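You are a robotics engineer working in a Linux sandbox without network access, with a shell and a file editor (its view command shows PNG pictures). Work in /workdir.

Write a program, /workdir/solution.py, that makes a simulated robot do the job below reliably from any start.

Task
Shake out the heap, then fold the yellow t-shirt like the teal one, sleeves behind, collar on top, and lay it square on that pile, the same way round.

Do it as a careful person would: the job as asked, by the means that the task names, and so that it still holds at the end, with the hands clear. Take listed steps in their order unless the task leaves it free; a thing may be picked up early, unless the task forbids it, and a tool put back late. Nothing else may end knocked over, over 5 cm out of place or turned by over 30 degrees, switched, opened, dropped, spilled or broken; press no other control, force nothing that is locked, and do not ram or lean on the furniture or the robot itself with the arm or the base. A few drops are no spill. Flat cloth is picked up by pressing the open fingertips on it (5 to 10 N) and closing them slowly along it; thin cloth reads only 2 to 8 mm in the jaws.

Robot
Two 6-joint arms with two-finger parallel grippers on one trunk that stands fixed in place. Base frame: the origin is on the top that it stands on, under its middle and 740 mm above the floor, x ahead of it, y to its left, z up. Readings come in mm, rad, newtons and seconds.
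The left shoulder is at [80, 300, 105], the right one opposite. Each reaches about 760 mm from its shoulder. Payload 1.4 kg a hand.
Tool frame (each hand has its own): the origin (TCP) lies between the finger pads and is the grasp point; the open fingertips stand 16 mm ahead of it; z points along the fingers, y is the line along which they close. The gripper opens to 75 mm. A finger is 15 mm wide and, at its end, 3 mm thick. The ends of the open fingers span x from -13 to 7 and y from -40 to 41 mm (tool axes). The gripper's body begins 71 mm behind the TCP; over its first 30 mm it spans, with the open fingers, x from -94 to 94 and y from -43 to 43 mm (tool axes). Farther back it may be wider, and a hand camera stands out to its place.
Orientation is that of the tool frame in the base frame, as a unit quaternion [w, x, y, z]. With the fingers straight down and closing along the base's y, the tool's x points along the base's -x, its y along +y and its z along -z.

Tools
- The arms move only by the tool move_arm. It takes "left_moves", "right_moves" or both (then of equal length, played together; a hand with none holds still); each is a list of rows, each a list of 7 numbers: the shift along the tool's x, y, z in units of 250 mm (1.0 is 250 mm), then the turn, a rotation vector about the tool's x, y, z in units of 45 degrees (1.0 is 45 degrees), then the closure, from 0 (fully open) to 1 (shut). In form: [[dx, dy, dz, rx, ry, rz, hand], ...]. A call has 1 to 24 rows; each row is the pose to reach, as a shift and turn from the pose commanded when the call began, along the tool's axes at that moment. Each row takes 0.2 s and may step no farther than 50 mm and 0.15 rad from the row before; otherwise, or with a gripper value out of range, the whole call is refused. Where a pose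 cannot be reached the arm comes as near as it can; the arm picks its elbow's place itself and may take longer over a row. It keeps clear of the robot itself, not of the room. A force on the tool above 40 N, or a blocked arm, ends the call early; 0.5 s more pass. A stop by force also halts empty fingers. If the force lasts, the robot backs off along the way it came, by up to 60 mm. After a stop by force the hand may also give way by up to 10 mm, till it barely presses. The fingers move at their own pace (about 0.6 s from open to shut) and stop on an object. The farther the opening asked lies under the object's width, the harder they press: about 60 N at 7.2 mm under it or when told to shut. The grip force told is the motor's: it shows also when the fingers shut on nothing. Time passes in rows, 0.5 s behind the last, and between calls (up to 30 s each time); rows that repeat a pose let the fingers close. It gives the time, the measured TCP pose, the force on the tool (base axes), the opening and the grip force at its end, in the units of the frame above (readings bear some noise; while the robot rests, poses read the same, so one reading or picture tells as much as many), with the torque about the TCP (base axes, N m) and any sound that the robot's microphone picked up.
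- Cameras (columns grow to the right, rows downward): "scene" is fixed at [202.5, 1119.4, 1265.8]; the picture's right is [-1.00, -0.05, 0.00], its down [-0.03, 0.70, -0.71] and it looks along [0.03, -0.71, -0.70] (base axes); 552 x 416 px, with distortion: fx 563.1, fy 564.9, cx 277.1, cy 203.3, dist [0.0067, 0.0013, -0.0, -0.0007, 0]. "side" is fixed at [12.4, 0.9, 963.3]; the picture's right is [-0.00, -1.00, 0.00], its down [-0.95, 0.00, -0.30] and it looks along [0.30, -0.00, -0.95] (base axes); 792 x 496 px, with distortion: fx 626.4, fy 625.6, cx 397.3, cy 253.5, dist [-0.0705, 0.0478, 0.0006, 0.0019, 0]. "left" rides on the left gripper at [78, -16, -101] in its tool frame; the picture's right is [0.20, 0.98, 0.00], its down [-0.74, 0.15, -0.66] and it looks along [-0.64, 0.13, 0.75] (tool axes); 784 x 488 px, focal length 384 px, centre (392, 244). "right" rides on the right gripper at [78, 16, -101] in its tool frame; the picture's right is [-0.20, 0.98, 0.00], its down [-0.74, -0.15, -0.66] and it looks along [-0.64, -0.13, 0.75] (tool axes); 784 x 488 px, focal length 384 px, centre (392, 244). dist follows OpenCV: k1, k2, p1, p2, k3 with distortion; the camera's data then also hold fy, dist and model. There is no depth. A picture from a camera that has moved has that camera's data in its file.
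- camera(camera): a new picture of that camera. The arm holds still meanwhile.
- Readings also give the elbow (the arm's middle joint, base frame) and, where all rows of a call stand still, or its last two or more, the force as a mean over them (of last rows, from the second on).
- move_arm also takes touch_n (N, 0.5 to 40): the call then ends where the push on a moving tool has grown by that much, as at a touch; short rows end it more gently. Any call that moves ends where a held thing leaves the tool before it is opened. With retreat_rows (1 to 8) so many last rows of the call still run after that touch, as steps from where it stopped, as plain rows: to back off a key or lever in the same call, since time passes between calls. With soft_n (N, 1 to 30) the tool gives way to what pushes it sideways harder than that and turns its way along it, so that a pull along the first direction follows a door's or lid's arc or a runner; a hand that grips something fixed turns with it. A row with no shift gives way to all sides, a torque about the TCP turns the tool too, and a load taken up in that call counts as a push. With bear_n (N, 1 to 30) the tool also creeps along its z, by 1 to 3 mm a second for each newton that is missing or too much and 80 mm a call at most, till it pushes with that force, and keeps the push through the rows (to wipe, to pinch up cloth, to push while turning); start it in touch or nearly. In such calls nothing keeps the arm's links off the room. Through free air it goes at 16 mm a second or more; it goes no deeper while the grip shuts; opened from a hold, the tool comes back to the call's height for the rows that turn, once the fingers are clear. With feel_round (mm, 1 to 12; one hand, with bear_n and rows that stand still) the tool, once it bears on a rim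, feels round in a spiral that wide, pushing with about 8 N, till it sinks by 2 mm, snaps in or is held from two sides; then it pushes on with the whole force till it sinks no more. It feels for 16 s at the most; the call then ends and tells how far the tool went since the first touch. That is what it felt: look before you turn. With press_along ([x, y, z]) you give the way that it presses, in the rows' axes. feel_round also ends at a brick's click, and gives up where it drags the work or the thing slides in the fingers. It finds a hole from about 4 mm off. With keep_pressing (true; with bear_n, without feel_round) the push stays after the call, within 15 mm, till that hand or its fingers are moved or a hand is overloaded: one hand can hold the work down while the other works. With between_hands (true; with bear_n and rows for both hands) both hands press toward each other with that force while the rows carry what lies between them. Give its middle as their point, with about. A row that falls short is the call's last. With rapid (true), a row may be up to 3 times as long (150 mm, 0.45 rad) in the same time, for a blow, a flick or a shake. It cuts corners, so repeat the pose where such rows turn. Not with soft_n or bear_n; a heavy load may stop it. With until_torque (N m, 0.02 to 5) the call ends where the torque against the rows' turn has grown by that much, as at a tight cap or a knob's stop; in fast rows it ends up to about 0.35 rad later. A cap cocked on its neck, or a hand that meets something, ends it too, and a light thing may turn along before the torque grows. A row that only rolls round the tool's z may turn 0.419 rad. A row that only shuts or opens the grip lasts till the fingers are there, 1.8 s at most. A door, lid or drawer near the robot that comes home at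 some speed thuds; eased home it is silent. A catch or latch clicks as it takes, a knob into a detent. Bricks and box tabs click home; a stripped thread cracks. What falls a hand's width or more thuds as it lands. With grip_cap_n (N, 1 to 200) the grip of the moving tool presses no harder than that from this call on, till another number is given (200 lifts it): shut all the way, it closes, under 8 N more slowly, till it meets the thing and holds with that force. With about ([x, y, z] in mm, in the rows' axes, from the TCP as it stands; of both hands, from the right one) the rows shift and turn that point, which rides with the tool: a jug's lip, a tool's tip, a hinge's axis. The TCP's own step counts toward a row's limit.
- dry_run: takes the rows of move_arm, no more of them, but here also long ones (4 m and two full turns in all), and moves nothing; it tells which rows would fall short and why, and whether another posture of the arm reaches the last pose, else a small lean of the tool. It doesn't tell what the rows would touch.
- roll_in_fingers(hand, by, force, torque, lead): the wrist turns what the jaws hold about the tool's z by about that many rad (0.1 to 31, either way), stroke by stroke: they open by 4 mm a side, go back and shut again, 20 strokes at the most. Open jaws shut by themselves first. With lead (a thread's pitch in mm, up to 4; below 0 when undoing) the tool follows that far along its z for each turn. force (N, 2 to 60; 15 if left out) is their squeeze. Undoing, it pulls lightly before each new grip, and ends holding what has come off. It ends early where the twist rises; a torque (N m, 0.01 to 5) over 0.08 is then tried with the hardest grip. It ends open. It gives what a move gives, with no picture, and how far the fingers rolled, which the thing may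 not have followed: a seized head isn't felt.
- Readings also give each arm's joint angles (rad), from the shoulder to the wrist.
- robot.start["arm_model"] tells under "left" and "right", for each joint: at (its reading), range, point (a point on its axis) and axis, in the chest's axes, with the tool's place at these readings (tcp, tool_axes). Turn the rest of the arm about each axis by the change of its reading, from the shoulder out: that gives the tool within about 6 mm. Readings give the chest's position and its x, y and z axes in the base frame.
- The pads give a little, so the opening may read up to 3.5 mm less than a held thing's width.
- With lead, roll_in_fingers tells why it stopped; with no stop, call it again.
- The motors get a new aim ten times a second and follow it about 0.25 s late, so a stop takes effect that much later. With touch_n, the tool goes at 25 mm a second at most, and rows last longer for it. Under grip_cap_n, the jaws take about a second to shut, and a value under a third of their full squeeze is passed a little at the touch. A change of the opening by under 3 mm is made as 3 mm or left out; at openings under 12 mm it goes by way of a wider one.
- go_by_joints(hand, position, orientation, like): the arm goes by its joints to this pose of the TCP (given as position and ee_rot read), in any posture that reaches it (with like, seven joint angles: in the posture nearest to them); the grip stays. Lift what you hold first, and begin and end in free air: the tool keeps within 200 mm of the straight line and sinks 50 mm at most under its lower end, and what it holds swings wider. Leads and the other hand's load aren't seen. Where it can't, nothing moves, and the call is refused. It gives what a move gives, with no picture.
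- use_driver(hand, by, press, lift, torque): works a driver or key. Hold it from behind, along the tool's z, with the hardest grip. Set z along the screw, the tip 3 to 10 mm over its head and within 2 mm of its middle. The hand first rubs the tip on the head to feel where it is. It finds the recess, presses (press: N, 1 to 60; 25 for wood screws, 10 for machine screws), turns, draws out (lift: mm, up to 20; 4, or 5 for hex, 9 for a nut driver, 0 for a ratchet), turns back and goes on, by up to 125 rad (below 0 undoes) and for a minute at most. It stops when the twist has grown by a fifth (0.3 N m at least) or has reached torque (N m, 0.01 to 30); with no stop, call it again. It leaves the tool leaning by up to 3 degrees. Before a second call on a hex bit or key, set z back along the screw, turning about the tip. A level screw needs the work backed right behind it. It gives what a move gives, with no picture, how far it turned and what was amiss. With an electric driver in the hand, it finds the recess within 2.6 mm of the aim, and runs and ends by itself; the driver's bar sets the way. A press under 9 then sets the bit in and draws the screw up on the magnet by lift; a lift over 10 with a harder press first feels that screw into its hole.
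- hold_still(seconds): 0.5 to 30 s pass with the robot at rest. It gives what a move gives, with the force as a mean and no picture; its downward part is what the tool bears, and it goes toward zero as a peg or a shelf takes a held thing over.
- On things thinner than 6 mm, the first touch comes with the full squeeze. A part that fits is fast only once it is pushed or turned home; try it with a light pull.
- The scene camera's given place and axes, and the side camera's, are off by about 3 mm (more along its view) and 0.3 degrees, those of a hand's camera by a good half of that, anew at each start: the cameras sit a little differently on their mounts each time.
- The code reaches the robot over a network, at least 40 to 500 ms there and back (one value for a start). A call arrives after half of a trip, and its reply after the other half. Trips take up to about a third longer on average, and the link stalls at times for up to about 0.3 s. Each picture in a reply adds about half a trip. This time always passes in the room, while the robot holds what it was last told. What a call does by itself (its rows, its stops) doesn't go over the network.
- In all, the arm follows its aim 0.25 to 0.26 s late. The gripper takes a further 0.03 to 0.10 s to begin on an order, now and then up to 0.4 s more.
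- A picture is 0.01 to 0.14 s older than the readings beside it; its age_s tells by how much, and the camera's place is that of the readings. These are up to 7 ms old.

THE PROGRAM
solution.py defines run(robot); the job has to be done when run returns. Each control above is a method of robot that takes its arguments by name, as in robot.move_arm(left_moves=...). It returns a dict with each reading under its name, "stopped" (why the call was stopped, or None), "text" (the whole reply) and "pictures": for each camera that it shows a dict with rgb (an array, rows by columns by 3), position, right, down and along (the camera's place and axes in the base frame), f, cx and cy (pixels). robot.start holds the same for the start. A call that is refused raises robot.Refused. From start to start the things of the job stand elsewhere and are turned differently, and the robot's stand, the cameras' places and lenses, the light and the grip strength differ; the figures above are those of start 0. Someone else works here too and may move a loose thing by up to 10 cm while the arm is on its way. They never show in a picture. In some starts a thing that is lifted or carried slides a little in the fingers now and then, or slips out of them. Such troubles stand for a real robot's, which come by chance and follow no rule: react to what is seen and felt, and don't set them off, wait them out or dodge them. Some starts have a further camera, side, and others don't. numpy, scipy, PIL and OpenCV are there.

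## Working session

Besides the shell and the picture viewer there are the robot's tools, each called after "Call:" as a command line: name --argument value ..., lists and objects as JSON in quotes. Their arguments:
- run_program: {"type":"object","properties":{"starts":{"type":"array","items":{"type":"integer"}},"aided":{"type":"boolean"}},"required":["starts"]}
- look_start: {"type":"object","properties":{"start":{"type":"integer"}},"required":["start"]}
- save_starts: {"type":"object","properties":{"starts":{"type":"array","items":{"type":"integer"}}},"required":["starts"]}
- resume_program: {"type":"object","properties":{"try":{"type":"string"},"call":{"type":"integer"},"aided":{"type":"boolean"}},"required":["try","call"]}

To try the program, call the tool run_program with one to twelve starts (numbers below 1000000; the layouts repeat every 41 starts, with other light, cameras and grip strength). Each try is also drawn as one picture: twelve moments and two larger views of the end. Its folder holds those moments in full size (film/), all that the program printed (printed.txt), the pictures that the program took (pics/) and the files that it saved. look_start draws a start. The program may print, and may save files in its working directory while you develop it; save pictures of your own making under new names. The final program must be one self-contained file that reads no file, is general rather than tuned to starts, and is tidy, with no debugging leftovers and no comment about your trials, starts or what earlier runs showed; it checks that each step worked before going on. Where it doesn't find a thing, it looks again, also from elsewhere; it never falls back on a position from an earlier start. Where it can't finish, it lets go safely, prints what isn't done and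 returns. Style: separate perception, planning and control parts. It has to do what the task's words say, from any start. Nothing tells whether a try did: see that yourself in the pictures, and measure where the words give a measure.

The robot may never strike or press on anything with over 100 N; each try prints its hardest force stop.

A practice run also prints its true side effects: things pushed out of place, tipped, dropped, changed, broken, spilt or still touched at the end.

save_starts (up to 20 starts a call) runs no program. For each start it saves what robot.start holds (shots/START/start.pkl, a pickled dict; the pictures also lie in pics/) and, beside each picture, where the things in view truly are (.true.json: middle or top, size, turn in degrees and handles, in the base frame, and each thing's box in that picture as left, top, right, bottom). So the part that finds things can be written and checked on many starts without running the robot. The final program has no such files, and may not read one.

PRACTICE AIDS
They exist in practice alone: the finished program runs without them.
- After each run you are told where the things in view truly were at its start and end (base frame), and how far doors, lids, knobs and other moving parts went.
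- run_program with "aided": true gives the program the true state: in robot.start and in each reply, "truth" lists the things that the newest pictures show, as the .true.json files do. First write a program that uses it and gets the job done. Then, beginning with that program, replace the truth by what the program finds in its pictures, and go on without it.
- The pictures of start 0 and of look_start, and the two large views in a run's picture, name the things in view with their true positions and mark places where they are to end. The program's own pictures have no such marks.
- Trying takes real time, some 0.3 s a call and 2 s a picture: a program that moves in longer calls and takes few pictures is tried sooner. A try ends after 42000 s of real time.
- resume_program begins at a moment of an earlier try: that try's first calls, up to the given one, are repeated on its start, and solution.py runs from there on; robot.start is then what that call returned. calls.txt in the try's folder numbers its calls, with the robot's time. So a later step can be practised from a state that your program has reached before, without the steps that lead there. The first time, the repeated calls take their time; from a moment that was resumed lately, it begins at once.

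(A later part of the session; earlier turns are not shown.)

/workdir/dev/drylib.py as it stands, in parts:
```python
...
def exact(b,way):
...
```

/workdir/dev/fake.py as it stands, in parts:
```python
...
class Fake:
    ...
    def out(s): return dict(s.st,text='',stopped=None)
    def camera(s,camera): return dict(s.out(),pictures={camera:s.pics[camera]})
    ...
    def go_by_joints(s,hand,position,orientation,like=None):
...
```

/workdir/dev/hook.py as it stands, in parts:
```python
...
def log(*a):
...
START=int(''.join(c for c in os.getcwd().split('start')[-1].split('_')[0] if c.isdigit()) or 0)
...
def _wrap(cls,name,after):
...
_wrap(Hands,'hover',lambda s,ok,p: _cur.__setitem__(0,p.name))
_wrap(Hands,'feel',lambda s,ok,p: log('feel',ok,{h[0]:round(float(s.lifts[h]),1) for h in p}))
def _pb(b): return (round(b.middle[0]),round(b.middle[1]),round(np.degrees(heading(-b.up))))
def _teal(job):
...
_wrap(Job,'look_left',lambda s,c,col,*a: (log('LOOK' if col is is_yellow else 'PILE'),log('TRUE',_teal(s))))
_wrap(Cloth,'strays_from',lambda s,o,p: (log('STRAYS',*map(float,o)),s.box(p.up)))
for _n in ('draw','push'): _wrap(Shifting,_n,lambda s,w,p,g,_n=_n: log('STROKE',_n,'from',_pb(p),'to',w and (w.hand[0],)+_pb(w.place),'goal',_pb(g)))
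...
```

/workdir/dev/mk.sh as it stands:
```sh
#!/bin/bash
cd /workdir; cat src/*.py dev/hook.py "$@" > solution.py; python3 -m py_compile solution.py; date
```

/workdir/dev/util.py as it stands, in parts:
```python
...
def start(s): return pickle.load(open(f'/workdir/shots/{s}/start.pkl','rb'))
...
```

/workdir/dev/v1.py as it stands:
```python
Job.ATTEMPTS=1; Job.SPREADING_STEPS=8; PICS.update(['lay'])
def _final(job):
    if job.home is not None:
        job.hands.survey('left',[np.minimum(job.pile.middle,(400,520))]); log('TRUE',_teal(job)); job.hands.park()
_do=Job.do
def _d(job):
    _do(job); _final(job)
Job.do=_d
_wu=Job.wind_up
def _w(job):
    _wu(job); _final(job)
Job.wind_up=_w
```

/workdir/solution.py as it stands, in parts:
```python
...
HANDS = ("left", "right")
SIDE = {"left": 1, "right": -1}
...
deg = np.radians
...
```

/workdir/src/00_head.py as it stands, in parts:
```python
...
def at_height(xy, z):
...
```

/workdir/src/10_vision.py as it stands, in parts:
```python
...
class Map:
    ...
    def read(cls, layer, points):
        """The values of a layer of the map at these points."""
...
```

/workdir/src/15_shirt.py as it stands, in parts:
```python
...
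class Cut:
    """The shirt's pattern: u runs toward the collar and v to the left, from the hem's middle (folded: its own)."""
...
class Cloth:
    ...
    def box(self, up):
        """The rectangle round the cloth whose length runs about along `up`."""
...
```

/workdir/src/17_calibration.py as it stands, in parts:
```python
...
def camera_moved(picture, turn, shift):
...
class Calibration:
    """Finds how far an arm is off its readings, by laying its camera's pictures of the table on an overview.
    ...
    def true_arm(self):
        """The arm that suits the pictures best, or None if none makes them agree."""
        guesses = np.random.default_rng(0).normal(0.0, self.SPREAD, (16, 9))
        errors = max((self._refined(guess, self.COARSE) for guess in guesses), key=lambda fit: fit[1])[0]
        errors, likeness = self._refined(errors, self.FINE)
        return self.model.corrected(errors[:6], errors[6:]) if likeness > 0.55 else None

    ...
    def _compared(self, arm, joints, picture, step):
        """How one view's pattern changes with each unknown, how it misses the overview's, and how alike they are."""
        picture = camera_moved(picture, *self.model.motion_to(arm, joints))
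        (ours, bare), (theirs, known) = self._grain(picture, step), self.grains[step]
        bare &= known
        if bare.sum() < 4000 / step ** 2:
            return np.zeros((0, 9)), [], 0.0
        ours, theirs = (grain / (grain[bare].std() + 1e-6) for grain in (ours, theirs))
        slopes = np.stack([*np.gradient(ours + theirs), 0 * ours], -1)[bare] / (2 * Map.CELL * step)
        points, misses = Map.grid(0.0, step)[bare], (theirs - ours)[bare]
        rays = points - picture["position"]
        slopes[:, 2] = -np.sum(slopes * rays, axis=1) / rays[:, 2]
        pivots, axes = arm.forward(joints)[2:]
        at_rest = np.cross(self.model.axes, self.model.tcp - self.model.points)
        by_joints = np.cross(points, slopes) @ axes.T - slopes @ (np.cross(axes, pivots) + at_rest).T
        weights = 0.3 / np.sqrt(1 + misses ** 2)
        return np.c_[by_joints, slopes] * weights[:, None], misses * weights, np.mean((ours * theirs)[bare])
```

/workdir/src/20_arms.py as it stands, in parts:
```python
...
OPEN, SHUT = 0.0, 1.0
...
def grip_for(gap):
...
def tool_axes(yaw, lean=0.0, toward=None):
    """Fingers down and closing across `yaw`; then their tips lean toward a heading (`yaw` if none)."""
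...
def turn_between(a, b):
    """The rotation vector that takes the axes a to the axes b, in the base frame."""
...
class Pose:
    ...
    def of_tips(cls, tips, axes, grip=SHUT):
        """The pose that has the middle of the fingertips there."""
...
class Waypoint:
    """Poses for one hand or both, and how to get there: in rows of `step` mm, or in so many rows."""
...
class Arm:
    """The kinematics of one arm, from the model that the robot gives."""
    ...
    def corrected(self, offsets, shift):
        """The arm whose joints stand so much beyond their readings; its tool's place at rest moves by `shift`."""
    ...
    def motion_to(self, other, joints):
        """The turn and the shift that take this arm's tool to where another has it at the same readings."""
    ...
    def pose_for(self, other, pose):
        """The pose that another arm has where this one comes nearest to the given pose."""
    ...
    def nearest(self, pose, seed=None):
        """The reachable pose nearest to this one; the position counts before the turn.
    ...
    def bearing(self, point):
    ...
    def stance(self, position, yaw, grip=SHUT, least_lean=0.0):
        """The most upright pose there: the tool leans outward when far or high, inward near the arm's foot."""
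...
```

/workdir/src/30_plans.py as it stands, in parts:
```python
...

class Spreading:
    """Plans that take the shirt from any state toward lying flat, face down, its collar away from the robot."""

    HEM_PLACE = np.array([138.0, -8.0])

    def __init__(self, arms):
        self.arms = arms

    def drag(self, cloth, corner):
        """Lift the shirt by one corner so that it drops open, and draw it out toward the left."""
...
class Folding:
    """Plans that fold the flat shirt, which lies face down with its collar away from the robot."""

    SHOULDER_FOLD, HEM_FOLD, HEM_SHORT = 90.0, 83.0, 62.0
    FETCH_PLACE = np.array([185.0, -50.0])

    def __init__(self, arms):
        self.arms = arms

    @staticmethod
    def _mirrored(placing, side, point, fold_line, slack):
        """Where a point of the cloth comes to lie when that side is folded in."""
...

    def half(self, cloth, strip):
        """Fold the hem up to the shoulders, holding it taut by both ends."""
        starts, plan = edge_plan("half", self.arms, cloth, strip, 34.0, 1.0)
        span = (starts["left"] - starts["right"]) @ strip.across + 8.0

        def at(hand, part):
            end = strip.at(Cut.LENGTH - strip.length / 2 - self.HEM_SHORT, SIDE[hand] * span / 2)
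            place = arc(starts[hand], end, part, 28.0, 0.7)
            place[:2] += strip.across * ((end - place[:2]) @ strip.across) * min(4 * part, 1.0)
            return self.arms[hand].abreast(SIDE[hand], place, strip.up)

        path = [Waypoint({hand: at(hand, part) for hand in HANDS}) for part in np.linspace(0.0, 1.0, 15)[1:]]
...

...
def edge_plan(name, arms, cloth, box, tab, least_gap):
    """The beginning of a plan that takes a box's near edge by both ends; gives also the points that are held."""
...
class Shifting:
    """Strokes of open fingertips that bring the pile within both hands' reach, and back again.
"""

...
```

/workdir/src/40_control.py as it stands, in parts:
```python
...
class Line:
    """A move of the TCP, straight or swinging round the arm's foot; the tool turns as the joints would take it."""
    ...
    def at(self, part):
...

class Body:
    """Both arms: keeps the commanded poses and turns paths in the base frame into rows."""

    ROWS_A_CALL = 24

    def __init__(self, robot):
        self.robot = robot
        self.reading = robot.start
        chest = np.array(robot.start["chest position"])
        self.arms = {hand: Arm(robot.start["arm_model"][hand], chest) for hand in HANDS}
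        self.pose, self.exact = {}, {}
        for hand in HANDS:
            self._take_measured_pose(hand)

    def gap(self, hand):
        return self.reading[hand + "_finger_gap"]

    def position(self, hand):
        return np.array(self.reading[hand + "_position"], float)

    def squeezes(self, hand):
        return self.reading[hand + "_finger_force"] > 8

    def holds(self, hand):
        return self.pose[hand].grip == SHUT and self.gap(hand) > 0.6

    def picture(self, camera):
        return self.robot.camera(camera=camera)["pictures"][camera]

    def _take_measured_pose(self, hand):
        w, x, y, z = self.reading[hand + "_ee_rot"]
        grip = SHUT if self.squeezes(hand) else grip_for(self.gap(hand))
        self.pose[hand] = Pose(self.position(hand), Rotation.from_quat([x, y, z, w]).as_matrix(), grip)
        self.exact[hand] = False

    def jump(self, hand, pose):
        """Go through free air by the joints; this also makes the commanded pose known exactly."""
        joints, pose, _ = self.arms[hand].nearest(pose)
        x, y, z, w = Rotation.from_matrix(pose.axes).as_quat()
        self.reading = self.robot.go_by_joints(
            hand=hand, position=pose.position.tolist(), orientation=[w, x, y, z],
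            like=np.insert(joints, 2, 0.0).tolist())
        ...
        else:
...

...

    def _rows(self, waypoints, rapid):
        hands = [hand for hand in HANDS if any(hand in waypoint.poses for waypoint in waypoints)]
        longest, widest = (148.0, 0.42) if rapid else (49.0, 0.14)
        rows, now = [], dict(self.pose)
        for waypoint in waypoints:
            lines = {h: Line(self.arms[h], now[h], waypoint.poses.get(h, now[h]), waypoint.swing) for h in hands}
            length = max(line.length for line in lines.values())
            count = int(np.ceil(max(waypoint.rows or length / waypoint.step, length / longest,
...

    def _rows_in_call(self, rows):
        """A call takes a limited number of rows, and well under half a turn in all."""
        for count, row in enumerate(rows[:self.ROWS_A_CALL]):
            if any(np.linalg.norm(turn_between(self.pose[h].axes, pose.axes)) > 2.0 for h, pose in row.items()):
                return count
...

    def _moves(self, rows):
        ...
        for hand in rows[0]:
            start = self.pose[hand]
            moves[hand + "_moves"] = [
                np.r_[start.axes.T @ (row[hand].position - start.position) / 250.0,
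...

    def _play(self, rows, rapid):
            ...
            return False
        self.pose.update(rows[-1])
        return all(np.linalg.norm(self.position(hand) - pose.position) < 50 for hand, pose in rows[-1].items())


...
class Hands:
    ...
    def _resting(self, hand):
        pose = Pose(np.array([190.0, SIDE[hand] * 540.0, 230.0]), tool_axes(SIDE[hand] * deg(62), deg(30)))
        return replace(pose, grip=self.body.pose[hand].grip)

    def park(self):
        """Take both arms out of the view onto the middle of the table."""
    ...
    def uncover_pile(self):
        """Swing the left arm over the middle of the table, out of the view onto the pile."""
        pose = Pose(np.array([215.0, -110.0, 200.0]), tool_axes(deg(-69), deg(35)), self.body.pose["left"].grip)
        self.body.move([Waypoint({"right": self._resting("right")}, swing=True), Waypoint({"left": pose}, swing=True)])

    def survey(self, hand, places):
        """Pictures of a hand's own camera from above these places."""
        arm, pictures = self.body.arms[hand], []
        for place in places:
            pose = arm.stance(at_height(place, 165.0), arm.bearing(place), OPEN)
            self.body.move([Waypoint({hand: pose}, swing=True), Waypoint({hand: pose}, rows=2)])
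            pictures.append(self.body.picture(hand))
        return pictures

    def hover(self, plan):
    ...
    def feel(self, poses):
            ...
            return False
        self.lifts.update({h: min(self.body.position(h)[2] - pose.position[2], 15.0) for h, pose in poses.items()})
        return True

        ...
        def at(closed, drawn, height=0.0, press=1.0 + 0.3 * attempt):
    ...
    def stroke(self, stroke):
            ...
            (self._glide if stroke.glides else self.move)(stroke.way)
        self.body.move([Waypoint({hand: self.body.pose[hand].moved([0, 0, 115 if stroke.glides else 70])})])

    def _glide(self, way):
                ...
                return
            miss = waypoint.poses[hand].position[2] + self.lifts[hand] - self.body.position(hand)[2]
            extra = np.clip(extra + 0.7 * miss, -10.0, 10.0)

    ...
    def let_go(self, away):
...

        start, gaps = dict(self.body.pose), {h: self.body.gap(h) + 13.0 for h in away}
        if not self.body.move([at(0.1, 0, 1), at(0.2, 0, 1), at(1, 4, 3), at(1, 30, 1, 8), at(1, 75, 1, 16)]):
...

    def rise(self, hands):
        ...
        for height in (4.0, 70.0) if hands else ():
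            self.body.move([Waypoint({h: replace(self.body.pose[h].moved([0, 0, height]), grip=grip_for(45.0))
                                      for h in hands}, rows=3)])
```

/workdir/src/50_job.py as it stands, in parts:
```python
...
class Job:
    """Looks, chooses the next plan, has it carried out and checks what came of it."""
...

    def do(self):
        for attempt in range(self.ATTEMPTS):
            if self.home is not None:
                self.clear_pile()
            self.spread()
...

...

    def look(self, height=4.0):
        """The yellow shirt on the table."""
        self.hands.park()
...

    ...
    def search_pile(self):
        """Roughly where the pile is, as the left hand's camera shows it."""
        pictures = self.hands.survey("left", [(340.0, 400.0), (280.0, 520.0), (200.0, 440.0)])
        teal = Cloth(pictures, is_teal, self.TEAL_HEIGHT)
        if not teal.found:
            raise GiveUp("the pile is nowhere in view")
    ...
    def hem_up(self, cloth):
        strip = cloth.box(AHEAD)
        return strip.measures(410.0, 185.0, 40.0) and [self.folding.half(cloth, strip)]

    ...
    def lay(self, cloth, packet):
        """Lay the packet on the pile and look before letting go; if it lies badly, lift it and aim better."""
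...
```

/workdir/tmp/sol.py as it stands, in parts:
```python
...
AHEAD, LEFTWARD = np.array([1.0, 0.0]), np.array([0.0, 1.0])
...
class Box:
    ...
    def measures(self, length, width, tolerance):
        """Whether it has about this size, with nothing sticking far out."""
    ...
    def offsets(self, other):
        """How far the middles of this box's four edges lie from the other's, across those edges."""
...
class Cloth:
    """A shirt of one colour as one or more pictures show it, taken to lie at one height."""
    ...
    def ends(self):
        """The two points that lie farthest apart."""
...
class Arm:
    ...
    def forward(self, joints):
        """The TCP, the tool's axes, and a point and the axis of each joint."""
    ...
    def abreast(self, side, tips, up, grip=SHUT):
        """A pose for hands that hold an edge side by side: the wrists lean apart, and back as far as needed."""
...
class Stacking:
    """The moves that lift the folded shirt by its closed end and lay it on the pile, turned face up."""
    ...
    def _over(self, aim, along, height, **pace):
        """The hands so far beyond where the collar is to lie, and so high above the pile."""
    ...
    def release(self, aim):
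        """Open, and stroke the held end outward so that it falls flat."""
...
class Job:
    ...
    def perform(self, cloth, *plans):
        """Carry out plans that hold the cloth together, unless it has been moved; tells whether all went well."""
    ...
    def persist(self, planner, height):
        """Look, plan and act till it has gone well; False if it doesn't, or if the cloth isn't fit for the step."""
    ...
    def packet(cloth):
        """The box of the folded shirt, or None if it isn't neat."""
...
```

```bash
cd /workdir && python3 - <<'E'
p='src/17_calibration.py'; s=open(p).read()
s=s.replace('weights = 0.3 / np.sqrt','weights = 0.035 * step / np.sqrt')
open(p,'w').write(s)

p='src/40_control.py'; s=open(p).read()
a=s.index('class Body:'); b=s.index('    def _rows(self')
s=s[:a]+'''class Body:
    """Both arms: turns paths in the base frame into rows.

    `models` are the arms as the robot reckons them, and `aims` their commanded poses; `arms` are the true ones.
    """

    ROWS_A_CALL = 24

    def __init__(self, robot):
        self.robot = robot
        self.reading = robot.start
        chest = np.array(robot.start["chest position"])
        self.models = {hand: Arm(robot.start["arm_model"][hand], chest) for hand in HANDS}
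        self.arms = dict(self.models)
        self.aims, self.exact = {}, {}
        for hand in HANDS:
            self._take_measured_pose(hand)

    def pose(self, hand):
        """Where the hand has truly been sent."""
        return self.models[hand].pose_for(self.arms[hand], self.aims[hand])

    def joints(self, hand):
        return np.array(self.reading[hand + "_joint angles"])[Arm.JOINTS]

    def height(self, hand):
        """How high the TCP truly is."""
        turn, shift = self.models[hand].motion_to(self.arms[hand], self.joints(hand))
        return (turn @ self.reading[hand + "_position"] + shift)[2]

    def gap(self, hand):
        return self.reading[hand + "_finger_gap"]

    def holds(self, hand):
        return self.aims[hand].grip == SHUT and self.gap(hand) > 0.6

    def picture(self, camera):
        self.reading, last = self.robot.camera(camera=camera), self.reading
        picture, self.reading = self.reading["pictures"][camera], last
        if camera in HANDS:
            return camera_moved(picture, *self.models[camera].motion_to(self.arms[camera], self.joints(camera)))
        return picture

    def _take_measured_pose(self, hand):
        w, x, y, z = self.reading[hand + "_ee_rot"]
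        grip = SHUT if self.reading[hand + "_finger_force"] > 8 else grip_for(self.gap(hand))
        axes = Rotation.from_quat([x, y, z, w]).as_matrix()
        self.aims[hand], self.exact[hand] = Pose(np.array(self.reading[hand + "_position"]), axes, grip), False

    def jump(self, hand, pose):
        """Go through free air by the joints; this also makes the commanded pose known exactly."""
        joints, aim, _ = self.models[hand].nearest(self.arms[hand].pose_for(self.models[hand], pose))
        x, y, z, w = Rotation.from_matrix(aim.axes).as_quat()
        self.reading = self.robot.go_by_joints(
            hand=hand, position=aim.position.tolist(), orientation=[w, x, y, z],
            like=np.insert(joints, 2, 0.0).tolist())
        if self.reading["stopped"]:
            self._take_measured_pose(hand)
        else:
            self.aims[hand], self.exact[hand] = replace(aim, grip=self.aims[hand].grip), True

    def move(self, waypoints):
        """Go through the waypoints. Returns False if the move ended early."""
        for rapid, group in groupby(waypoints, key=lambda waypoint: waypoint.rapid):
            rows = self._rows(list(group), rapid)
            while rows:
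                count = self._rows_in_call(rows)
                if not self._play(rows[:count], rapid):
                    return False
                rows = rows[count:]
        return True

'''+s[b:]
s=s.replace('''        self.reading, last = self.robot.camera(camera=camera), self.reading
        picture, self.reading = self.reading["pictures"][camera], last
''','''        picture = self.robot.camera(camera=camera)["pictures"][camera]
''')
s=s.replace('''        rows, now = [], dict(self.pose)
        for waypoint in waypoints:
            lines = {h: Line(self.arms[h], now[h], waypoint.poses.get(h, now[h]), waypoint.swing) for h in hands}
''','''        rows, now = [], dict(self.aims)
        for waypoint in waypoints:
            goals = {h: self.arms[h].pose_for(self.models[h], pose) for h, pose in waypoint.poses.items()}
            lines = {h: Line(self.models[h], now[h], goals.get(h, now[h]), waypoint.swing) for h in hands}
''')
s=s.replace('turn_between(self.pose[h].axes, pose.axes)) > 2.0','turn_between(self.aims[h].axes, pose.axes)) > 2.0')
s=s.replace('            start = self.pose[hand]\n','            start = self.aims[hand]\n')
s=s.replace('''        self.pose.update(rows[-1])
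        return all(np.linalg.norm(self.position(hand) - pose.position) < 50 for hand, pose in rows[-1].items())
''','''        self.aims.update(rows[-1])
        return all(np.linalg.norm(self.reading[h + "_position"] - aim.position) < 50 for h, aim in rows[-1].items())
''')
s=s.replace('self.body.pose[hand].grip','self.body.aims[hand].grip').replace('self.body.pose["left"].grip','self.body.aims["left"].grip')
s=s.replace('self.body.position(h)[2]','self.body.height(h)').replace('self.body.position(hand)[2]','self.body.height(hand)')
s=s.replace('self.body.pose[hand].moved','self.body.pose(hand).moved').replace('self.body.pose[h].moved','self.body.pose(h).moved')
s=s.replace('start, gaps = dict(self.body.pose), {h','start, gaps = {h: self.body.pose(h) for h in away}, {h')
s=s.replace('''    def survey(self, hand, places):
        """Pictures of a hand's own camera from above these places."""
        arm, pictures = self.body.arms[hand], []
        for place in places:
            pose = arm.stance(at_height(place, 165.0), arm.bearing(place), OPEN)
            self.body.move([Waypoint({hand: pose}, swing=True), Waypoint({hand: pose}, rows=2)])
            pictures.append(self.body.picture(hand))
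        return pictures
''','''    def survey(self, hand, poses):
        """The joints' readings and the picture of a hand's own camera at each of these poses."""
        views = []
        for pose in poses:
            self.body.move([Waypoint({hand: pose}, swing=True), Waypoint({hand: pose}, rows=2)])
            views.append((self.body.joints(hand), self.body.picture(hand)))
        return views
''')
open(p,'w').write(s)

p='src/30_plans.py'; s=open(p).read()
s=s.replace('''class Spreading:
''','''def table_views(side):
    """Poses with the wrist turned in different ways, from which a hand's camera sees much of the bare table."""
    return [Pose.of_tips((x, y, 150.0), tool_axes(side * deg(yaw), deg(lean), side * deg(toward)), 0.5)
            for x, y, yaw, lean, toward in ((175.0, side * 65.0, -102, 28, -90), (165.0, side * -110.0, 0, 30, -90),
                                            (400.0, 65.0 + side * 45.0, 50, 35, -30),
                                            (300.0, 120.0 + side * 75.0, -102, 28, -90))]


def pile_views(arm):
    """Poses from which the left hand's camera sees the table's left end."""
    places = (340.0, 400.0), (280.0, 520.0), (200.0, 440.0)
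    return [arm.stance(at_height(place, 165.0), arm.bearing(place), OPEN) for place in places]


class Spreading:
''',1)
s=s.replace('''    def half(self, cloth, strip):
        """Fold the hem up to the shoulders, holding it taut by both ends."""
        starts, plan = edge_plan("half", self.arms, cloth, strip, 34.0, 1.0)
''','''    def half(self, cloth, strip, line):
        """Fold the near edge over a line that lies so far from it, holding it taut by both ends."""
        starts, plan = edge_plan("half", self.arms, cloth, strip, 34.0, 1.0)
''').replace('strip.at(Cut.LENGTH - strip.length / 2 - self.HEM_SHORT, ','strip.at(2 * line - 34.0 - strip.length / 2, ').replace('SHOULDER_FOLD, HEM_FOLD, HEM_SHORT = 90.0, 83.0, 62.0','SHOULDER_FOLD, HEM_FOLD = 90.0, 83.0')
s=s.replace('''and back again.
"""''','''and back again."""''')
open(p,'w').write(s)

p='src/50_job.py'; s=open(p).read()
s=s.replace('''    def do(self):
        for attempt in range(self.ATTEMPTS):
''','''    def do(self):
        self.calibrate()
        for _ in range(self.ATTEMPTS):
''')
s=s.replace('''    def look(self, height=4.0):
''','''    def calibrate(self):
        """Find out where the hands truly are when the joints read as they do; else the readings have to do."""
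        for hand in HANDS * 2:
            if self.body.arms[hand] is self.body.models[hand]:
                self.hands.park()
                overview, views = self.body.picture(self.cameras[0]), self.hands.survey(hand, table_views(SIDE[hand]))
                self.body.arms[hand] = Calibration(self.body.models[hand], overview, views).true_arm()

    def look(self, height=4.0):
''',1)
s=s.replace('''        pictures = self.hands.survey("left", [(340.0, 400.0), (280.0, 520.0), (200.0, 440.0)])
        teal = Cloth(pictures, is_teal, self.TEAL_HEIGHT)
''','''        views = self.hands.survey("left", pile_views(self.body.arms["left"]))
        teal = Cloth([picture for _, picture in views], is_teal, self.TEAL_HEIGHT)
''')
s=s.replace('[self.folding.half(cloth, strip)]','[self.folding.half(cloth, strip, 204.0)]')
open(p,'w').write(s)
p='src/17_calibration.py'; s=open(p).read()
s=s.replace('or None if none makes them agree','or the model if none makes them agree').replace('if likeness > 0.55 else None','if likeness > 0.55 else self.model')
open(p,'w').write(s)
E
grep -n "body.pose\|self.pose\|body.position" src/*.py dev/hook.py dev/fake.py; cat dev/fake.py; cat dev/drylib.py | head -40
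```

```text
src/20_arms.py:80:        return replace(self, poses={hand: pose.moved([0, 0, lifts[hand]]) for hand, pose in self.poses.items()})
src/40_control.py:246:        self.body.move([Waypoint({hand: self.body.pose(hand).moved([0, 0, 115 if stroke.glides else 70])})])
src/40_control.py:271:        start, gaps = {h: self.body.pose(h) for h in away}, {h: self.body.gap(h) + 13.0 for h in away}
src/40_control.py:278:            self.body.move([Waypoint({h: replace(self.body.pose(h).moved([0, 0, height]), grip=grip_for(45.0))
"""a kinematic stand-in for the robot, to catch plain errors before a run"""
import sys,os,pickle,json,glob,copy,numpy as np
from scipy.spatial.transform import Rotation as Rot
class Fake:
    class Refused(Exception): pass
    def __init__(s,n,run=None,k=None):
        s.start=pickle.load(open(f'/workdir/shots/{n}/start.pkl','rb'))
        s.start['truth']=json.load(open(f'/workdir/shots/{n}/pics/000_side.true.json'))['things']
        s.st=copy.deepcopy(s.start); s.pics=dict(s.start['pictures'])
        if run:
            sys.path.insert(0,'/workdir/dev'); from view import shots,loadpic
            T=[x for x in shots(glob.glob(f'/workdir/runs/{run}')[0]) if x['n']==int(k)][0]; s.pics['side']=loadpic(T['f'])
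            for t in s.start['truth']+s.st['truth']:
                if 'yellow' in t['name']: t.update(own_corners=T['own'],neck=T['neck'])
    def out(s): return dict(s.st,text='',stopped=None)
    def camera(s,camera): return dict(s.out(),pictures={camera:s.pics[camera]})
    def dry_run(s,**kw): return dict(text='all rows are reached',stopped=None)
    def hold_still(s,seconds): s.st['time']+=seconds; return s.out()
    def go_by_joints(s,hand,position,orientation,like=None):
        s.st[hand+'_position']=list(position); s.st[hand+'_ee_rot']=list(orientation); s.st['time']+=2; return s.out()
    def move_arm(s,rapid=False,**kw):
        for h in ('left','right'):
            if h+'_moves' not in kw: continue
            m=np.array(kw[h+'_moves']); assert len(m)<=24
            q=s.st[h+'_ee_rot']; R=Rot.from_quat([*q[1:],q[0]]); k=3 if rapid else 1
            mm=np.r_[np.zeros((1,7)),m]
            assert np.linalg.norm(np.diff(mm[:,:3],axis=0),axis=1).max()*250<=50*k
            rr=Rot.from_rotvec(mm[:,3:6]*np.pi/4); assert (rr[:-1].inv()*rr[1:]).magnitude().max()<=0.15*k
            if np.linalg.norm(np.diff(mm[:,3:6],axis=0),axis=1).max()*np.pi/4>0.15*k: print('rotvec step',np.linalg.norm(np.diff(mm[:,3:6],axis=0),axis=1).max()*np.pi/4)
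            s.st[h+'_position']=(np.array(s.st[h+'_position'])+R.apply(m[-1,:3]*250)).tolist()
            q=(R*rr[-1]).as_quat(); s.st[h+'_ee_rot']=[q[3],*q[:3]]; s.st[h+'_finger_gap']=round(max(75*(1-m[-1,6]),4),1); s.st[h+'_finger_force']=50.*(m[-1,6]>.95)
        s.st['time']=round(s.st['time']+0.7+0.2*len(m),1)
        return s.out()
if __name__=='__main__':
    n=int(sys.argv[1]); d=f'/workdir/tmp/fake_start{n}'; os.makedirs(d,exist_ok=True); os.chdir(d)
    if os.path.exists('log.txt'): os.remove('log.txt')
    sys.path.insert(0,'/workdir'); import solution
    if os.environ.get('NOPRINT'): solution.Cloth.shows_print=lambda s: False
    if os.environ.get('STEPS'): solution.Job.SPREADING_STEPS=int(os.environ['STEPS'])
    if os.environ.get('EXEC'): exec(os.environ['EXEC'],solution.__dict__)
    solution.run(Fake(n,*sys.argv[2:])); print(open('log.txt').read() if os.path.exists('log.txt') else '')
import re
def fake_cloth(poly):
    c=Cloth.__new__(Cloth); m=np.zeros(Map.SHAPE,np.uint8); cv2.fillPoly(m,[np.round(Map.cells(poly))[:,::-1].astype(np.int32)],1)
    c.mask=m>0; c.seen=np.ones(Map.SHAPE,bool); c.points=Map.points(np.argwhere(c.mask)); return c
def dry(b,way):
    rows=[]; now=dict(b.pose)
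    hs=[h for h in HANDS if any(h in w.poses for w in way)]
    for w in way:
        now={h:b.arms[h].nearest(w.poses.get(h,now[h]))[1] for h in hs}; rows.append(now)
    t=b.robot._r.dry_run(**b._moves(rows[:24]))['text']
    m=re.search(r'(left|right) hand would fall short: row ([\d, ]+) \(row \d+: (.*?); short by ([\d.]+)',t)
    bad=[h[0]+str(i+1) for i,w in enumerate(way) for h,p in w.poses.items() if b.arms[h].nearest(p)[2][0]>2 or b.arms[h].nearest(p)[2][1]>0.06]
    return (f"{m[1][0]}{m[2].replace(' ','')}{'A' if 'other' in m[3] else 'B' if 'body' in m[3] else 'R'}{float(m[4]):.0f}" if m else 'ok')+('*'+bad[0] if bad else '')
def whole(H,plan):
    p=H._pinch_way(plan,list(plan.grasps),0)
    above=Waypoint({h:g.pose.moved([0,0,plan.hover]) for h,g in plan.grasps.items()})
    last=plan.path[-1].poses
    rel=[Waypoint({h:last[h].moved(at_height(np.asarray(plan.away[h]),z)) for h in last}) for z in (4,75)]
    return [above,p[2],p[5],p[-1]]+plan.path[1::2]+rel+plan.retreat
def exact(b,way):
    b.move(way)
    for h in HANDS: b.jump(h,b.pose[h])
def rot(a): return np.array([direction(D(a)),left_of(direction(D(a)))]).T
```

```bash
cd /workdir && cat src/*.py > tmp/sol.py && python3 - <<'E'
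import sys,pickle; sys.path.insert(0,'tmp')
from sol import *
s=pickle.load(open('shots/3/start.pkl','rb')); A={h:Arm(s['arm_model'][h],np.array(s['chest position'])) for h in HANDS}
for y0 in (160,140):
  for x in (225,245,273,300):
    o=[]
    for z in (260,200,150):
        for h,sd in SIDE.items():
            p=A[h].abreast(sd,np.array([x,y0+sd*75,z]),AHEAD); q,_,sh=A[h].nearest(p); P=A[h].forward(q)[2]
            o.append(f"{h[0]} z{z} lean {np.degrees(np.arcsin(p.axes[0,2])):.0f} short {sh[0]:.0f},{np.degrees(sh[1]):.0f}"+(f" elb {P[2][0]:.0f}" if sd>0 else ''))
    print(y0,x,' | '.join(o))
E
```

```text
160 225 l z260 lean 26 short 0,0 elb -93 | r z260 lean 8 short 0,0 | l z200 lean 13 short 0,1 elb -75 | r z200 lean 0 short 0,0 | l z150 lean 3 short 0,0 elb -44 | r z150 lean 0 short 0,0
160 245 l z260 lean 24 short 0,0 elb -73 | r z260 lean 8 short 0,1 | l z200 lean 13 short 0,0 elb -58 | r z200 lean 0 short 0,0 | l z150 lean 0 short 0,0 elb -15 | r z150 lean 0 short 0,0
160 273 l z260 lean 21 short 0,0 elb -44 | r z260 lean 11 short 0,0 | l z200 lean 11 short 0,0 elb -24 | r z200 lean 0 short 0,0 | l z150 lean 0 short 0,0 elb 13 | r z150 lean 0 short 0,0
160 300 l z260 lean 18 short 0,1 elb -15 | r z260 lean 13 short 0,0 | l z200 lean 8 short 0,0 elb 12 | r z200 lean 0 short 0,0 | l z150 lean 0 short 0,0 elb 39 | r z150 lean 0 short 0,0
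140 225 l z260 lean 21 short 0,0 elb -66 | r z260 lean 5 short 0,0 | l z200 lean 11 short 0,0 elb -58 | r z200 lean 0 short 0,0 | l z150 lean 0 short 0,0 elb -31 | r z150 lean 0 short 0,0
140 245 l z260 lean 21 short 0,0 elb -58 | r z260 lean 5 short 0,1 | l z200 lean 8 short 0,0 elb -34 | r z200 lean 0 short 0,0 | l z150 lean 0 short 0,0 elb -13 | r z150 lean 0 short 0,0
140 273 l z260 lean 18 short 0,0 elb -31 | r z260 lean 8 short 0,0 | l z200 lean 8 short 0,0 elb -11 | r z200 lean 0 short 0,0 | l z150 lean 0 short 0,0 elb 13 | r z150 lean 0 short 0,0
140 300 l z260 lean 18 short 0,0 elb -11 | r z260 lean 11 short 0,0 | l z200 lean 5 short 0,0 elb 23 | r z200 lean 0 short 0,0 | l z150 lean 0 short 0,0 elb 39 | r z150 lean 0 short 0,0
```

```bash
cd /workdir && python3 - <<'E'
p='dev/fake.py'; s=open(p).read()
s=s.replace("    def out(s): return dict(s.st,text='',stopped=None)","""    def out(s):
        import solution as S
        for h in ('left','right'):
            q=s.st[h+'_ee_rot']; a=S.Arm(s.start['arm_model'][h],np.array(s.start['chest position']))
            s.st[h+'_joint angles']=np.insert(a.nearest(S.Pose(np.array(s.st[h+'_position']),Rot.from_quat([*q[1:],q[0]]).as_matrix()))[0],2,0).tolist()
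        return dict(s.st,text='',stopped=None)""")
s=s.replace("    if os.environ.get('EXEC')","    solution.Calibration.true_arm=lambda c: c.model.corrected(np.radians([.5,-.5,1,5,-3,3]),np.array([2.,-3,1]))\n    if os.environ.get('EXEC')")
open(p,'w').write(s)
p='dev/hook.py'; s=open(p).read()
s=s.replace("_wrap(Hands,'feel',lambda s,ok,p: log('feel',ok,{h[0]:round(float(s.lifts[h]),1) for h in p}))","""_wrap(Hands,'feel',lambda s,ok,p: log('feel',ok,{h[0]:round(float(s.lifts[h]),1) for h in p}))
_wrap(Calibration,'_refined',lambda s,o,e,step: step==s.FINE and log('CAL',round(float(o[1]),2),np.round(np.r_[np.degrees(o[0][:6]),o[0][6:]],2).tolist(),'at',np.round(s.model.rest,3).tolist()))""")
s=s.replace("_wrap(Cloth,'strays_from',lambda s,o,p: (log('STRAYS',*map(float,o)),s.box(p.up)))","_wrap(Cloth,'strays_from',lambda s,o,p: (log('STRAYS',*map(float,o),'pile',_pb(p),'edges',np.round(s.box(p.up).offsets(p)))))")
open(p,'w').write(s)
p='dev/v1.py'; s=open(p).read()
s=s.replace("job.hands.survey('left',[np.minimum(job.pile.middle,(400,520))])","a=job.body.arms['left']; q=np.minimum(job.pile.middle,(400,520)); job.hands.survey('left',[a.stance(at_height(q,165.0),a.bearing(q),OPEN)])")
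open(p,'w').write(s)
E
cat > dev/v3.py <<'E'
VAR=VARS.get(START,START%3) if 'VARS' in globals() else START%3
log('VAR',VAR)
SHORT=10.0
if VAR:
    def _slope(self,aim):
        L=self.length
        way=[(-30,1.0*L),(0.2*L-30,0.8*L),(0.6*L-30,0.45*L),(0.8*L-30,0.27*L),(L-15,0.22*L),(L,0.13*L)]
        return [self._over(aim,a-SHORT,h,step=20.0) for a,h in way]
    Stacking._slope=_slope; Stacking.DRAG=28.0
    _rel=Stacking.release
    Stacking.release=lambda s,aim: _rel(s,replace(aim,middle=aim.at(SHORT)))
if VAR==2:
    def _fold(self):
        self.left_to_do = "the yellow t-shirt is not folded"
        def cuff(cloth):
            strip=cloth.box(AHEAD); self.hem=strip.at(-strip.length/2)
            return strip.measures(410.0,185.0,40.0) and [self.folding.half(cloth,strip,104.0)]
        def roll(cloth):
            strip=cloth.box(AHEAD); done=(strip.at(-strip.length/2)-self.hem)@strip.up; log('cuff done',float(done))
            return strip.measures(315.0,185.0,45.0) and [self.folding.half(cloth,strip,204.0-done)]
        steps=(self.left_side,4.0),(self.right_side,4.0),(cuff,8.0),(roll,12.0),(self.aside,12.0)
        return all(self.persist(*step) for step in steps) and self.packet(self.look(20.0)) is not None
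    Job.fold=_fold
def _lay(self,cloth,packet):
    st,aim=Stacking(self.body.arms,cloth,packet),self.pile
    plan=st.lay(aim); n=len(st._slope(aim)); slope=plan.path[-n:]
    if not self.perform(cloth,replace(plan,path=plan.path[:-n])): return False
    def snap(k):
        for c in ('scene','left','side'):
            p=self.body.picture(c); pickle.dump(p,open(f'{k}_{c}.pkl','wb'))
        return p
    snap('hang'); self.hands.move(slope[:3]); snap('mid'); self.hands.move(slope[3:])
    seen=Cloth([snap('low')],is_yellow,self.LAID_HEIGHT).box(self.pile.up); log('HELD',_pb(seen),'pile',_pb(self.pile))
    return self.hands.move(st.release(aim))
Job.lay=_lay
E
dev/mk.sh dev/v1.py dev/v3.py; for n in 19 24 35; do EXEC="Job.lies_ready=staticmethod(lambda c,p: True); Box.measures=lambda *a:True" python3 dev/fake.py $n 045_start19 45 | grep -E "VAR|^PLAN|Error|Trace|rotvec|one|RES|REFUSED|lies" | awk '{printf "%s %s %s; ",$1,$2,$3}'; echo; done
```

```text
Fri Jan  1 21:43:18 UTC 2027
Not done: the; VAR 1 ; PLAN corner True; PLAN sleeve True; PLAN corner True; PLAN sleeve True; PLAN half True; PLAN fetch True; PLAN lay True; 
Not done: the; VAR 0 ; PLAN corner True; PLAN sleeve True; PLAN corner True; PLAN sleeve True; PLAN half True; PLAN fetch True; PLAN lay True; 
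Not done: the; VAR 2 ; PLAN corner True; PLAN sleeve True; PLAN corner True; PLAN sleeve True; PLAN half True; cuff done -0.01; PLAN half True; PLAN fetch True; PLAN lay True; 
```

Call:
run_program --starts '[126,120,114,123,115,121,124,127,113,116,125,128]' --aided true

```text
start 126: the program ran to its end; ended at 501 s after 223 calls; force stops 0; side effects: none; picture: runs/058_start126/film.png
truly, at the start (base frame, mm): yellow t-shirt middle [333.0, -221.0, 32.0], its own corners (two of the hem, then the upper outer ends) [[254.0, -225.0, 1.0], [326.0, -216.0, 1.0], [382.0, -319.0, 1.0], [278.0, -144.0, 1.0]], the middle of its top edge [417.0, -243.0, 5.0], 20% lying open; folded teal t-shirt middle [259.0, 434.0, 31.0], turned 96.0 degrees; folded red t-shirt middle [259.0, 427.0, 10.0], turned 94.0 degrees
truly, at the end (base frame, mm): yellow t-shirt middle [283.0, 440.0, 55.0], its own corners (two of the hem, then the upper outer ends) [[215.0, 350.0, 46.0], [187.0, 487.0, 46.0], [228.0, 472.0, 55.0], [235.0, 424.0, 61.0]], the middle of its top edge [171.0, 399.0, 43.0], 30% lying open; folded teal t-shirt middle [272.0, 437.0, 31.0], turned 104.0 degrees; folded red t-shirt middle [270.0, 424.0, 10.0], turned 102.0 degrees
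The yellow t-shirt lies folded on the pile.

start 120: the program ran to its end; ended at 541 s after 220 calls; force stops 0; side effects: none; picture: runs/058_start120/film.png
truly, at the start (base frame, mm): yellow t-shirt middle [333.0, -221.0, 32.0], its own corners (two of the hem, then the upper outer ends) [[254.0, -225.0, 1.0], [326.0, -216.0, 1.0], [382.0, -319.0, 1.0], [278.0, -144.0, 1.0]], the middle of its top edge [417.0, -243.0, 5.0], 20% lying open; folded teal t-shirt middle [344.0, 441.0, 31.0], turned 109.0 degrees; folded red t-shirt middle [346.0, 435.0, 10.0], turned 106.0 degrees
truly, at the end (base frame, mm): yellow t-shirt middle [362.0, 444.0, 54.0], its own corners (two of the hem, then the upper outer ends) [[302.0, 362.0, 47.0], [258.0, 508.0, 50.0], [312.0, 463.0, 54.0], [315.0, 434.0, 55.0]], the middle of its top edge [245.0, 410.0, 43.0], 31% lying open; folded teal t-shirt middle [346.0, 438.0, 31.0], turned 104.0 degrees; folded red t-shirt middle [346.0, 432.0, 10.0], turned 102.0 degrees; linen press plug middle [-172.0, 500.0, 220.0], turned -90.0 degrees; iron cord middle [-226.0, 550.0, 176.0]
The yellow t-shirt lies folded on the pile.

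start 114: the program ran to its end; ended at 492 s after 227 calls; force stops 0; side effects: none; picture: runs/058_start114/film.png
truly, at the start (base frame, mm): yellow t-shirt middle [333.0, -221.0, 32.0], its own corners (two of the hem, then the upper outer ends) [[254.0, -225.0, 1.0], [326.0, -216.0, 1.0], [382.0, -319.0, 1.0], [278.0, -144.0, 1.0]], the middle of its top edge [417.0, -243.0, 5.0], 20% lying open; folded teal t-shirt middle [277.0, 357.0, 31.0], turned 96.0 degrees; folded red t-shirt middle [277.0, 351.0, 10.0], turned 93.0 degrees
truly, at the end (base frame, mm): yellow t-shirt middle [323.0, 379.0, 55.0], its own corners (two of the hem, then the upper outer ends) [[255.0, 291.0, 48.0], [231.0, 406.0, 44.0], [314.0, 348.0, 59.0], [264.0, 357.0, 62.0]], the middle of its top edge [208.0, 335.0, 43.0], 30% lying open; folded teal t-shirt middle [312.0, 379.0, 31.0], turned 104.0 degrees; folded red t-shirt middle [312.0, 368.0, 10.0], turned 102.0 degrees
The yellow t-shirt lies folded on the pile.

start 123: the program ran to its end; ended at 503 s after 223 calls; force stops 0; side effects: none; picture: runs/058_start123/film.png
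truly, at the start (base frame, mm): yellow t-shirt middle [327.0, -139.0, 32.0], its own corners (two of the hem, then the upper outer ends) [[406.0, -135.0, 1.0], [334.0, -144.0, 1.0], [278.0, -41.0, 1.0], [382.0, -216.0, 1.0]], the middle of its top edge [243.0, -117.0, 5.0], 21% lying open; folded teal t-shirt middle [245.0, 495.0, 31.0], turned 94.0 degrees; folded red t-shirt middle [244.0, 490.0, 10.0], turned 91.0 degrees
truly, at the end (base frame, mm): yellow t-shirt middle [284.0, 503.0, 55.0], its own corners (two of the hem, then the upper outer ends) [[212.0, 410.0, 48.0], [218.0, 563.0, 57.0], [229.0, 525.0, 56.0], [228.0, 509.0, 57.0]], the middle of its top edge [167.0, 494.0, 43.0], 30% lying open; folded teal t-shirt middle [272.0, 498.0, 31.0], turned 96.0 degrees; folded red t-shirt middle [267.0, 485.0, 10.0], turned 95.0 degrees
The yellow t-shirt lies folded on the pile.

start 115: the program ran to its end; ended at 469 s after 238 calls; force stops 0; side effects: none; picture: runs/058_start115/film.png
truly, at the start (base frame, mm): yellow t-shirt middle [327.0, -139.0, 32.0], its own corners (two of the hem, then the upper outer ends) [[406.0, -135.0, 1.0], [334.0, -144.0, 1.0], [278.0, -41.0, 1.0], [382.0, -216.0, 1.0]], the middle of its top edge [243.0, -117.0, 5.0], 21% lying open; folded red t-shirt middle [205.0, 560.0, 10.0], turned 91.0 degrees; folded teal t-shirt middle [205.0, 565.0, 31.0], turned 93.0 degrees
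truly, at the end (base frame, mm): yellow t-shirt middle [207.0, 568.0, 53.0], its own corners (two of the hem, then the upper outer ends) [[132.0, 460.0, 46.0], [96.0, 605.0, 47.0], [189.0, 575.0, 69.0], [175.0, 553.0, 68.0]], the middle of its top edge [98.0, 533.0, 43.0], 30% lying open; folded teal t-shirt middle [206.0, 573.0, 31.0], turned 100.0 degrees; folded red t-shirt middle [207.0, 556.0, 10.0], turned 99.0 degrees; linen press cord middle [-246.0, 508.0, 134.0]
The yellow t-shirt lies folded on the pile.

start 121: the program ran to its end; ended at 492 s after 221 calls; force stops 0; side effects: none; picture: runs/058_start121/film.png
truly, at the start (base frame, mm): yellow t-shirt middle [333.0, -221.0, 32.0], its own corners (two of the hem, then the upper outer ends) [[254.0, -225.0, 1.0], [326.0, -216.0, 1.0], [382.0, -319.0, 1.0], [278.0, -144.0, 1.0]], the middle of its top edge [417.0, -243.0, 5.0], 20% lying open; folded teal t-shirt middle [287.0, 433.0, 31.0], turned 100.0 degrees; folded red t-shirt middle [287.0, 424.0, 10.0], turned 97.0 degrees
truly, at the end (base frame, mm): yellow t-shirt middle [285.0, 434.0, 54.0], its own corners (two of the hem, then the upper outer ends) [[225.0, 320.0, 43.0], [175.0, 478.0, 45.0], [281.0, 437.0, 46.0], [233.0, 419.0, 57.0]], the middle of its top edge [179.0, 392.0, 36.0], 30% lying open; folded teal t-shirt middle [291.0, 437.0, 31.0], turned 108.0 degrees; folded red t-shirt middle [293.0, 425.0, 10.0], turned 105.0 degrees
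The yellow t-shirt lies folded on the pile.

start 124: the program ran to its end; ended at 281 s after 116 calls; force stops 0; side effects: none; picture: runs/058_start124/film.png
truly, at the start (base frame, mm): yellow t-shirt middle [333.0, -221.0, 32.0], its own corners (two of the hem, then the upper outer ends) [[254.0, -225.0, 1.0], [326.0, -216.0, 1.0], [382.0, -319.0, 1.0], [278.0, -144.0, 1.0]], the middle of its top edge [417.0, -243.0, 5.0], 20% lying open; folded teal t-shirt middle [330.0, 400.0, 31.0], turned 66.0 degrees; folded red t-shirt middle [332.0, 391.0, 10.0], turned 64.0 degrees
truly, at the end (base frame, mm): yellow t-shirt middle [301.0, -28.0, 5.0], its own corners (two of the hem, then the upper outer ends) [[179.0, -276.0, 2.0], [392.0, -75.0, 6.0], [183.0, 206.0, 18.0], [502.0, -144.0, 9.0]], the middle of its top edge [413.0, 104.0, 2.0], 68% lying open; folded teal t-shirt middle [330.0, 400.0, 31.0], turned 66.0 degrees; folded red t-shirt middle [332.0, 391.0, 10.0], turned 64.0 degrees; iron cord middle [-226.0, 550.0, 176.0]
Not done: the yellow t-shirt is not shaken out (the shirt doesn't come to lie flat).

start 127: the program ran to its end; ended at 512 s after 205 calls; force stops 0; side effects: none; picture: runs/058_start127/film.png
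truly, at the start (base frame, mm): yellow t-shirt middle [327.0, -239.0, 32.0], its own corners (two of the hem, then the upper outer ends) [[406.0, -235.0, 1.0], [334.0, -244.0, 1.0], [278.0, -141.0, 1.0], [382.0, -316.0, 1.0]], the middle of its top edge [243.0, -217.0, 5.0], 21% lying open; folded teal t-shirt middle [299.0, 368.0, 31.0], turned 82.0 degrees; folded red t-shirt middle [301.0, 370.0, 10.0], turned 79.0 degrees
truly, at the end (base frame, mm): yellow t-shirt middle [341.0, 373.0, 56.0], its own corners (two of the hem, then the upper outer ends) [[250.0, 291.0, 53.0], [271.0, 452.0, 44.0], [341.0, 372.0, 56.0], [296.0, 368.0, 61.0]], the middle of its top edge [222.0, 366.0, 40.0], 28% lying open; folded teal t-shirt middle [343.0, 369.0, 31.0], turned 93.0 degrees; folded red t-shirt middle [345.0, 360.0, 10.0], turned 88.0 degrees
The yellow t-shirt lies folded on the pile.

start 113: the program ran to its end; ended at 261 s after 115 calls; force stops 0; side effects: none; picture: runs/058_start113/film.png
truly, at the start (base frame, mm): yellow t-shirt middle [333.0, -221.0, 32.0], its own corners (two of the hem, then the upper outer ends) [[254.0, -225.0, 1.0], [326.0, -216.0, 1.0], [382.0, -319.0, 1.0], [278.0, -144.0, 1.0]], the middle of its top edge [417.0, -243.0, 5.0], 20% lying open; folded teal t-shirt middle [351.0, 460.0, 31.0], turned 89.0 degrees; folded red t-shirt middle [353.0, 459.0, 10.0], turned 86.0 degrees
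truly, at the end (base frame, mm): yellow t-shirt middle [306.0, -32.0, 7.0], its own corners (two of the hem, then the upper outer ends) [[170.0, -257.0, 8.0], [399.0, -74.0, 21.0], [187.0, 192.0, 9.0], [500.0, -155.0, 6.0]], the middle of its top edge [415.0, 92.0, 2.0], 65% lying open; folded teal t-shirt middle [351.0, 460.0, 31.0], turned 89.0 degrees; folded red t-shirt middle [353.0, 459.0, 10.0], turned 86.0 degrees
Not done: the yellow t-shirt is not shaken out (the shirt doesn't come to lie flat).

start 116: the program ran to its end; ended at 514 s after 215 calls; force stops 1, the hardest at 40 N; side effects: child pile was pushed out of place; picture: runs/058_start116/film.png
truly, at the start (base frame, mm): yellow t-shirt middle [327.0, -139.0, 32.0], its own corners (two of the hem, then the upper outer ends) [[406.0, -135.0, 1.0], [334.0, -144.0, 1.0], [278.0, -41.0, 1.0], [382.0, -216.0, 1.0]], the middle of its top edge [243.0, -117.0, 5.0], 21% lying open; folded red t-shirt middle [232.0, 532.0, 10.0], turned 70.0 degrees; folded teal t-shirt middle [230.0, 536.0, 31.0], turned 73.0 degrees
truly, at the end (base frame, mm): yellow t-shirt middle [383.0, 272.0, 56.0], its own corners (two of the hem, then the upper outer ends) [[421.0, 255.0, 64.0], [410.0, 309.0, 60.0], [309.0, 258.0, 58.0], [299.0, 249.0, 55.0]], the middle of its top edge [236.0, 240.0, 43.0], 31% lying open; folded teal t-shirt middle [349.0, 281.0, 31.0], turned 91.0 degrees; folded red t-shirt middle [339.0, 262.0, 10.0], turned 94.0 degrees
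Not done: the yellow t-shirt doesn't lie neatly on the pile (the attempts are used up).

start 125: the program ran to its end; ended at 494 s after 251 calls; force stops 0; side effects: none; picture: runs/058_start125/film.png
truly, at the start (base frame, mm): yellow t-shirt middle [327.0, -139.0, 32.0], its own corners (two of the hem, then the upper outer ends) [[406.0, -135.0, 1.0], [334.0, -144.0, 1.0], [278.0, -41.0, 1.0], [382.0, -216.0, 1.0]], the middle of its top edge [243.0, -117.0, 5.0], 21% lying open; folded teal t-shirt middle [244.0, 514.0, 31.0], turned 95.0 degrees; folded red t-shirt middle [243.0, 508.0, 10.0], turned 92.0 degrees
truly, at the end (base frame, mm): yellow t-shirt middle [242.0, 508.0, 51.0], its own corners (two of the hem, then the upper outer ends) [[216.0, 389.0, 15.0], [199.0, 570.0, 49.0], [174.0, 511.0, 51.0], [180.0, 409.0, 7.0]], the middle of its top edge [122.0, 498.0, 3.0], 34% lying open; folded teal t-shirt middle [256.0, 518.0, 31.0], turned 101.0 degrees; folded red t-shirt middle [255.0, 502.0, 10.0], turned 100.0 degrees
Not done: the yellow t-shirt doesn't lie neatly on the pile (the attempts are used up).

start 128: the program ran to its end; ended at 524 s after 262 calls; force stops 0; side effects: none; picture: runs/058_start128/film.png
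truly, at the start (base frame, mm): yellow t-shirt middle [333.0, -121.0, 32.0], its own corners (two of the hem, then the upper outer ends) [[254.0, -125.0, 1.0], [326.0, -116.0, 1.0], [382.0, -219.0, 1.0], [278.0, -44.0, 1.0]], the middle of its top edge [417.0, -143.0, 5.0], 20% lying open; folded red t-shirt middle [217.0, 500.0, 10.0], turned 90.0 degrees; folded teal t-shirt middle [216.0, 504.0, 31.0], turned 93.0 degrees
truly, at the end (base frame, mm): yellow t-shirt middle [220.0, 507.0, 56.0], its own corners (two of the hem, then the upper outer ends) [[255.0, 476.0, 59.0], [219.0, 528.0, 57.0], [146.0, 525.0, 48.0], [148.0, 485.0, 44.0]], the middle of its top edge [93.0, 502.0, 9.0], 32% lying open; folded teal t-shirt middle [221.0, 507.0, 31.0], turned 100.0 degrees; folded red t-shirt middle [217.0, 499.0, 10.0], turned 98.0 degrees; linen press cord middle [-246.0, 508.0, 134.0]
Not done: the yellow t-shirt doesn't lie neatly on the pile (the attempts are used up).
```

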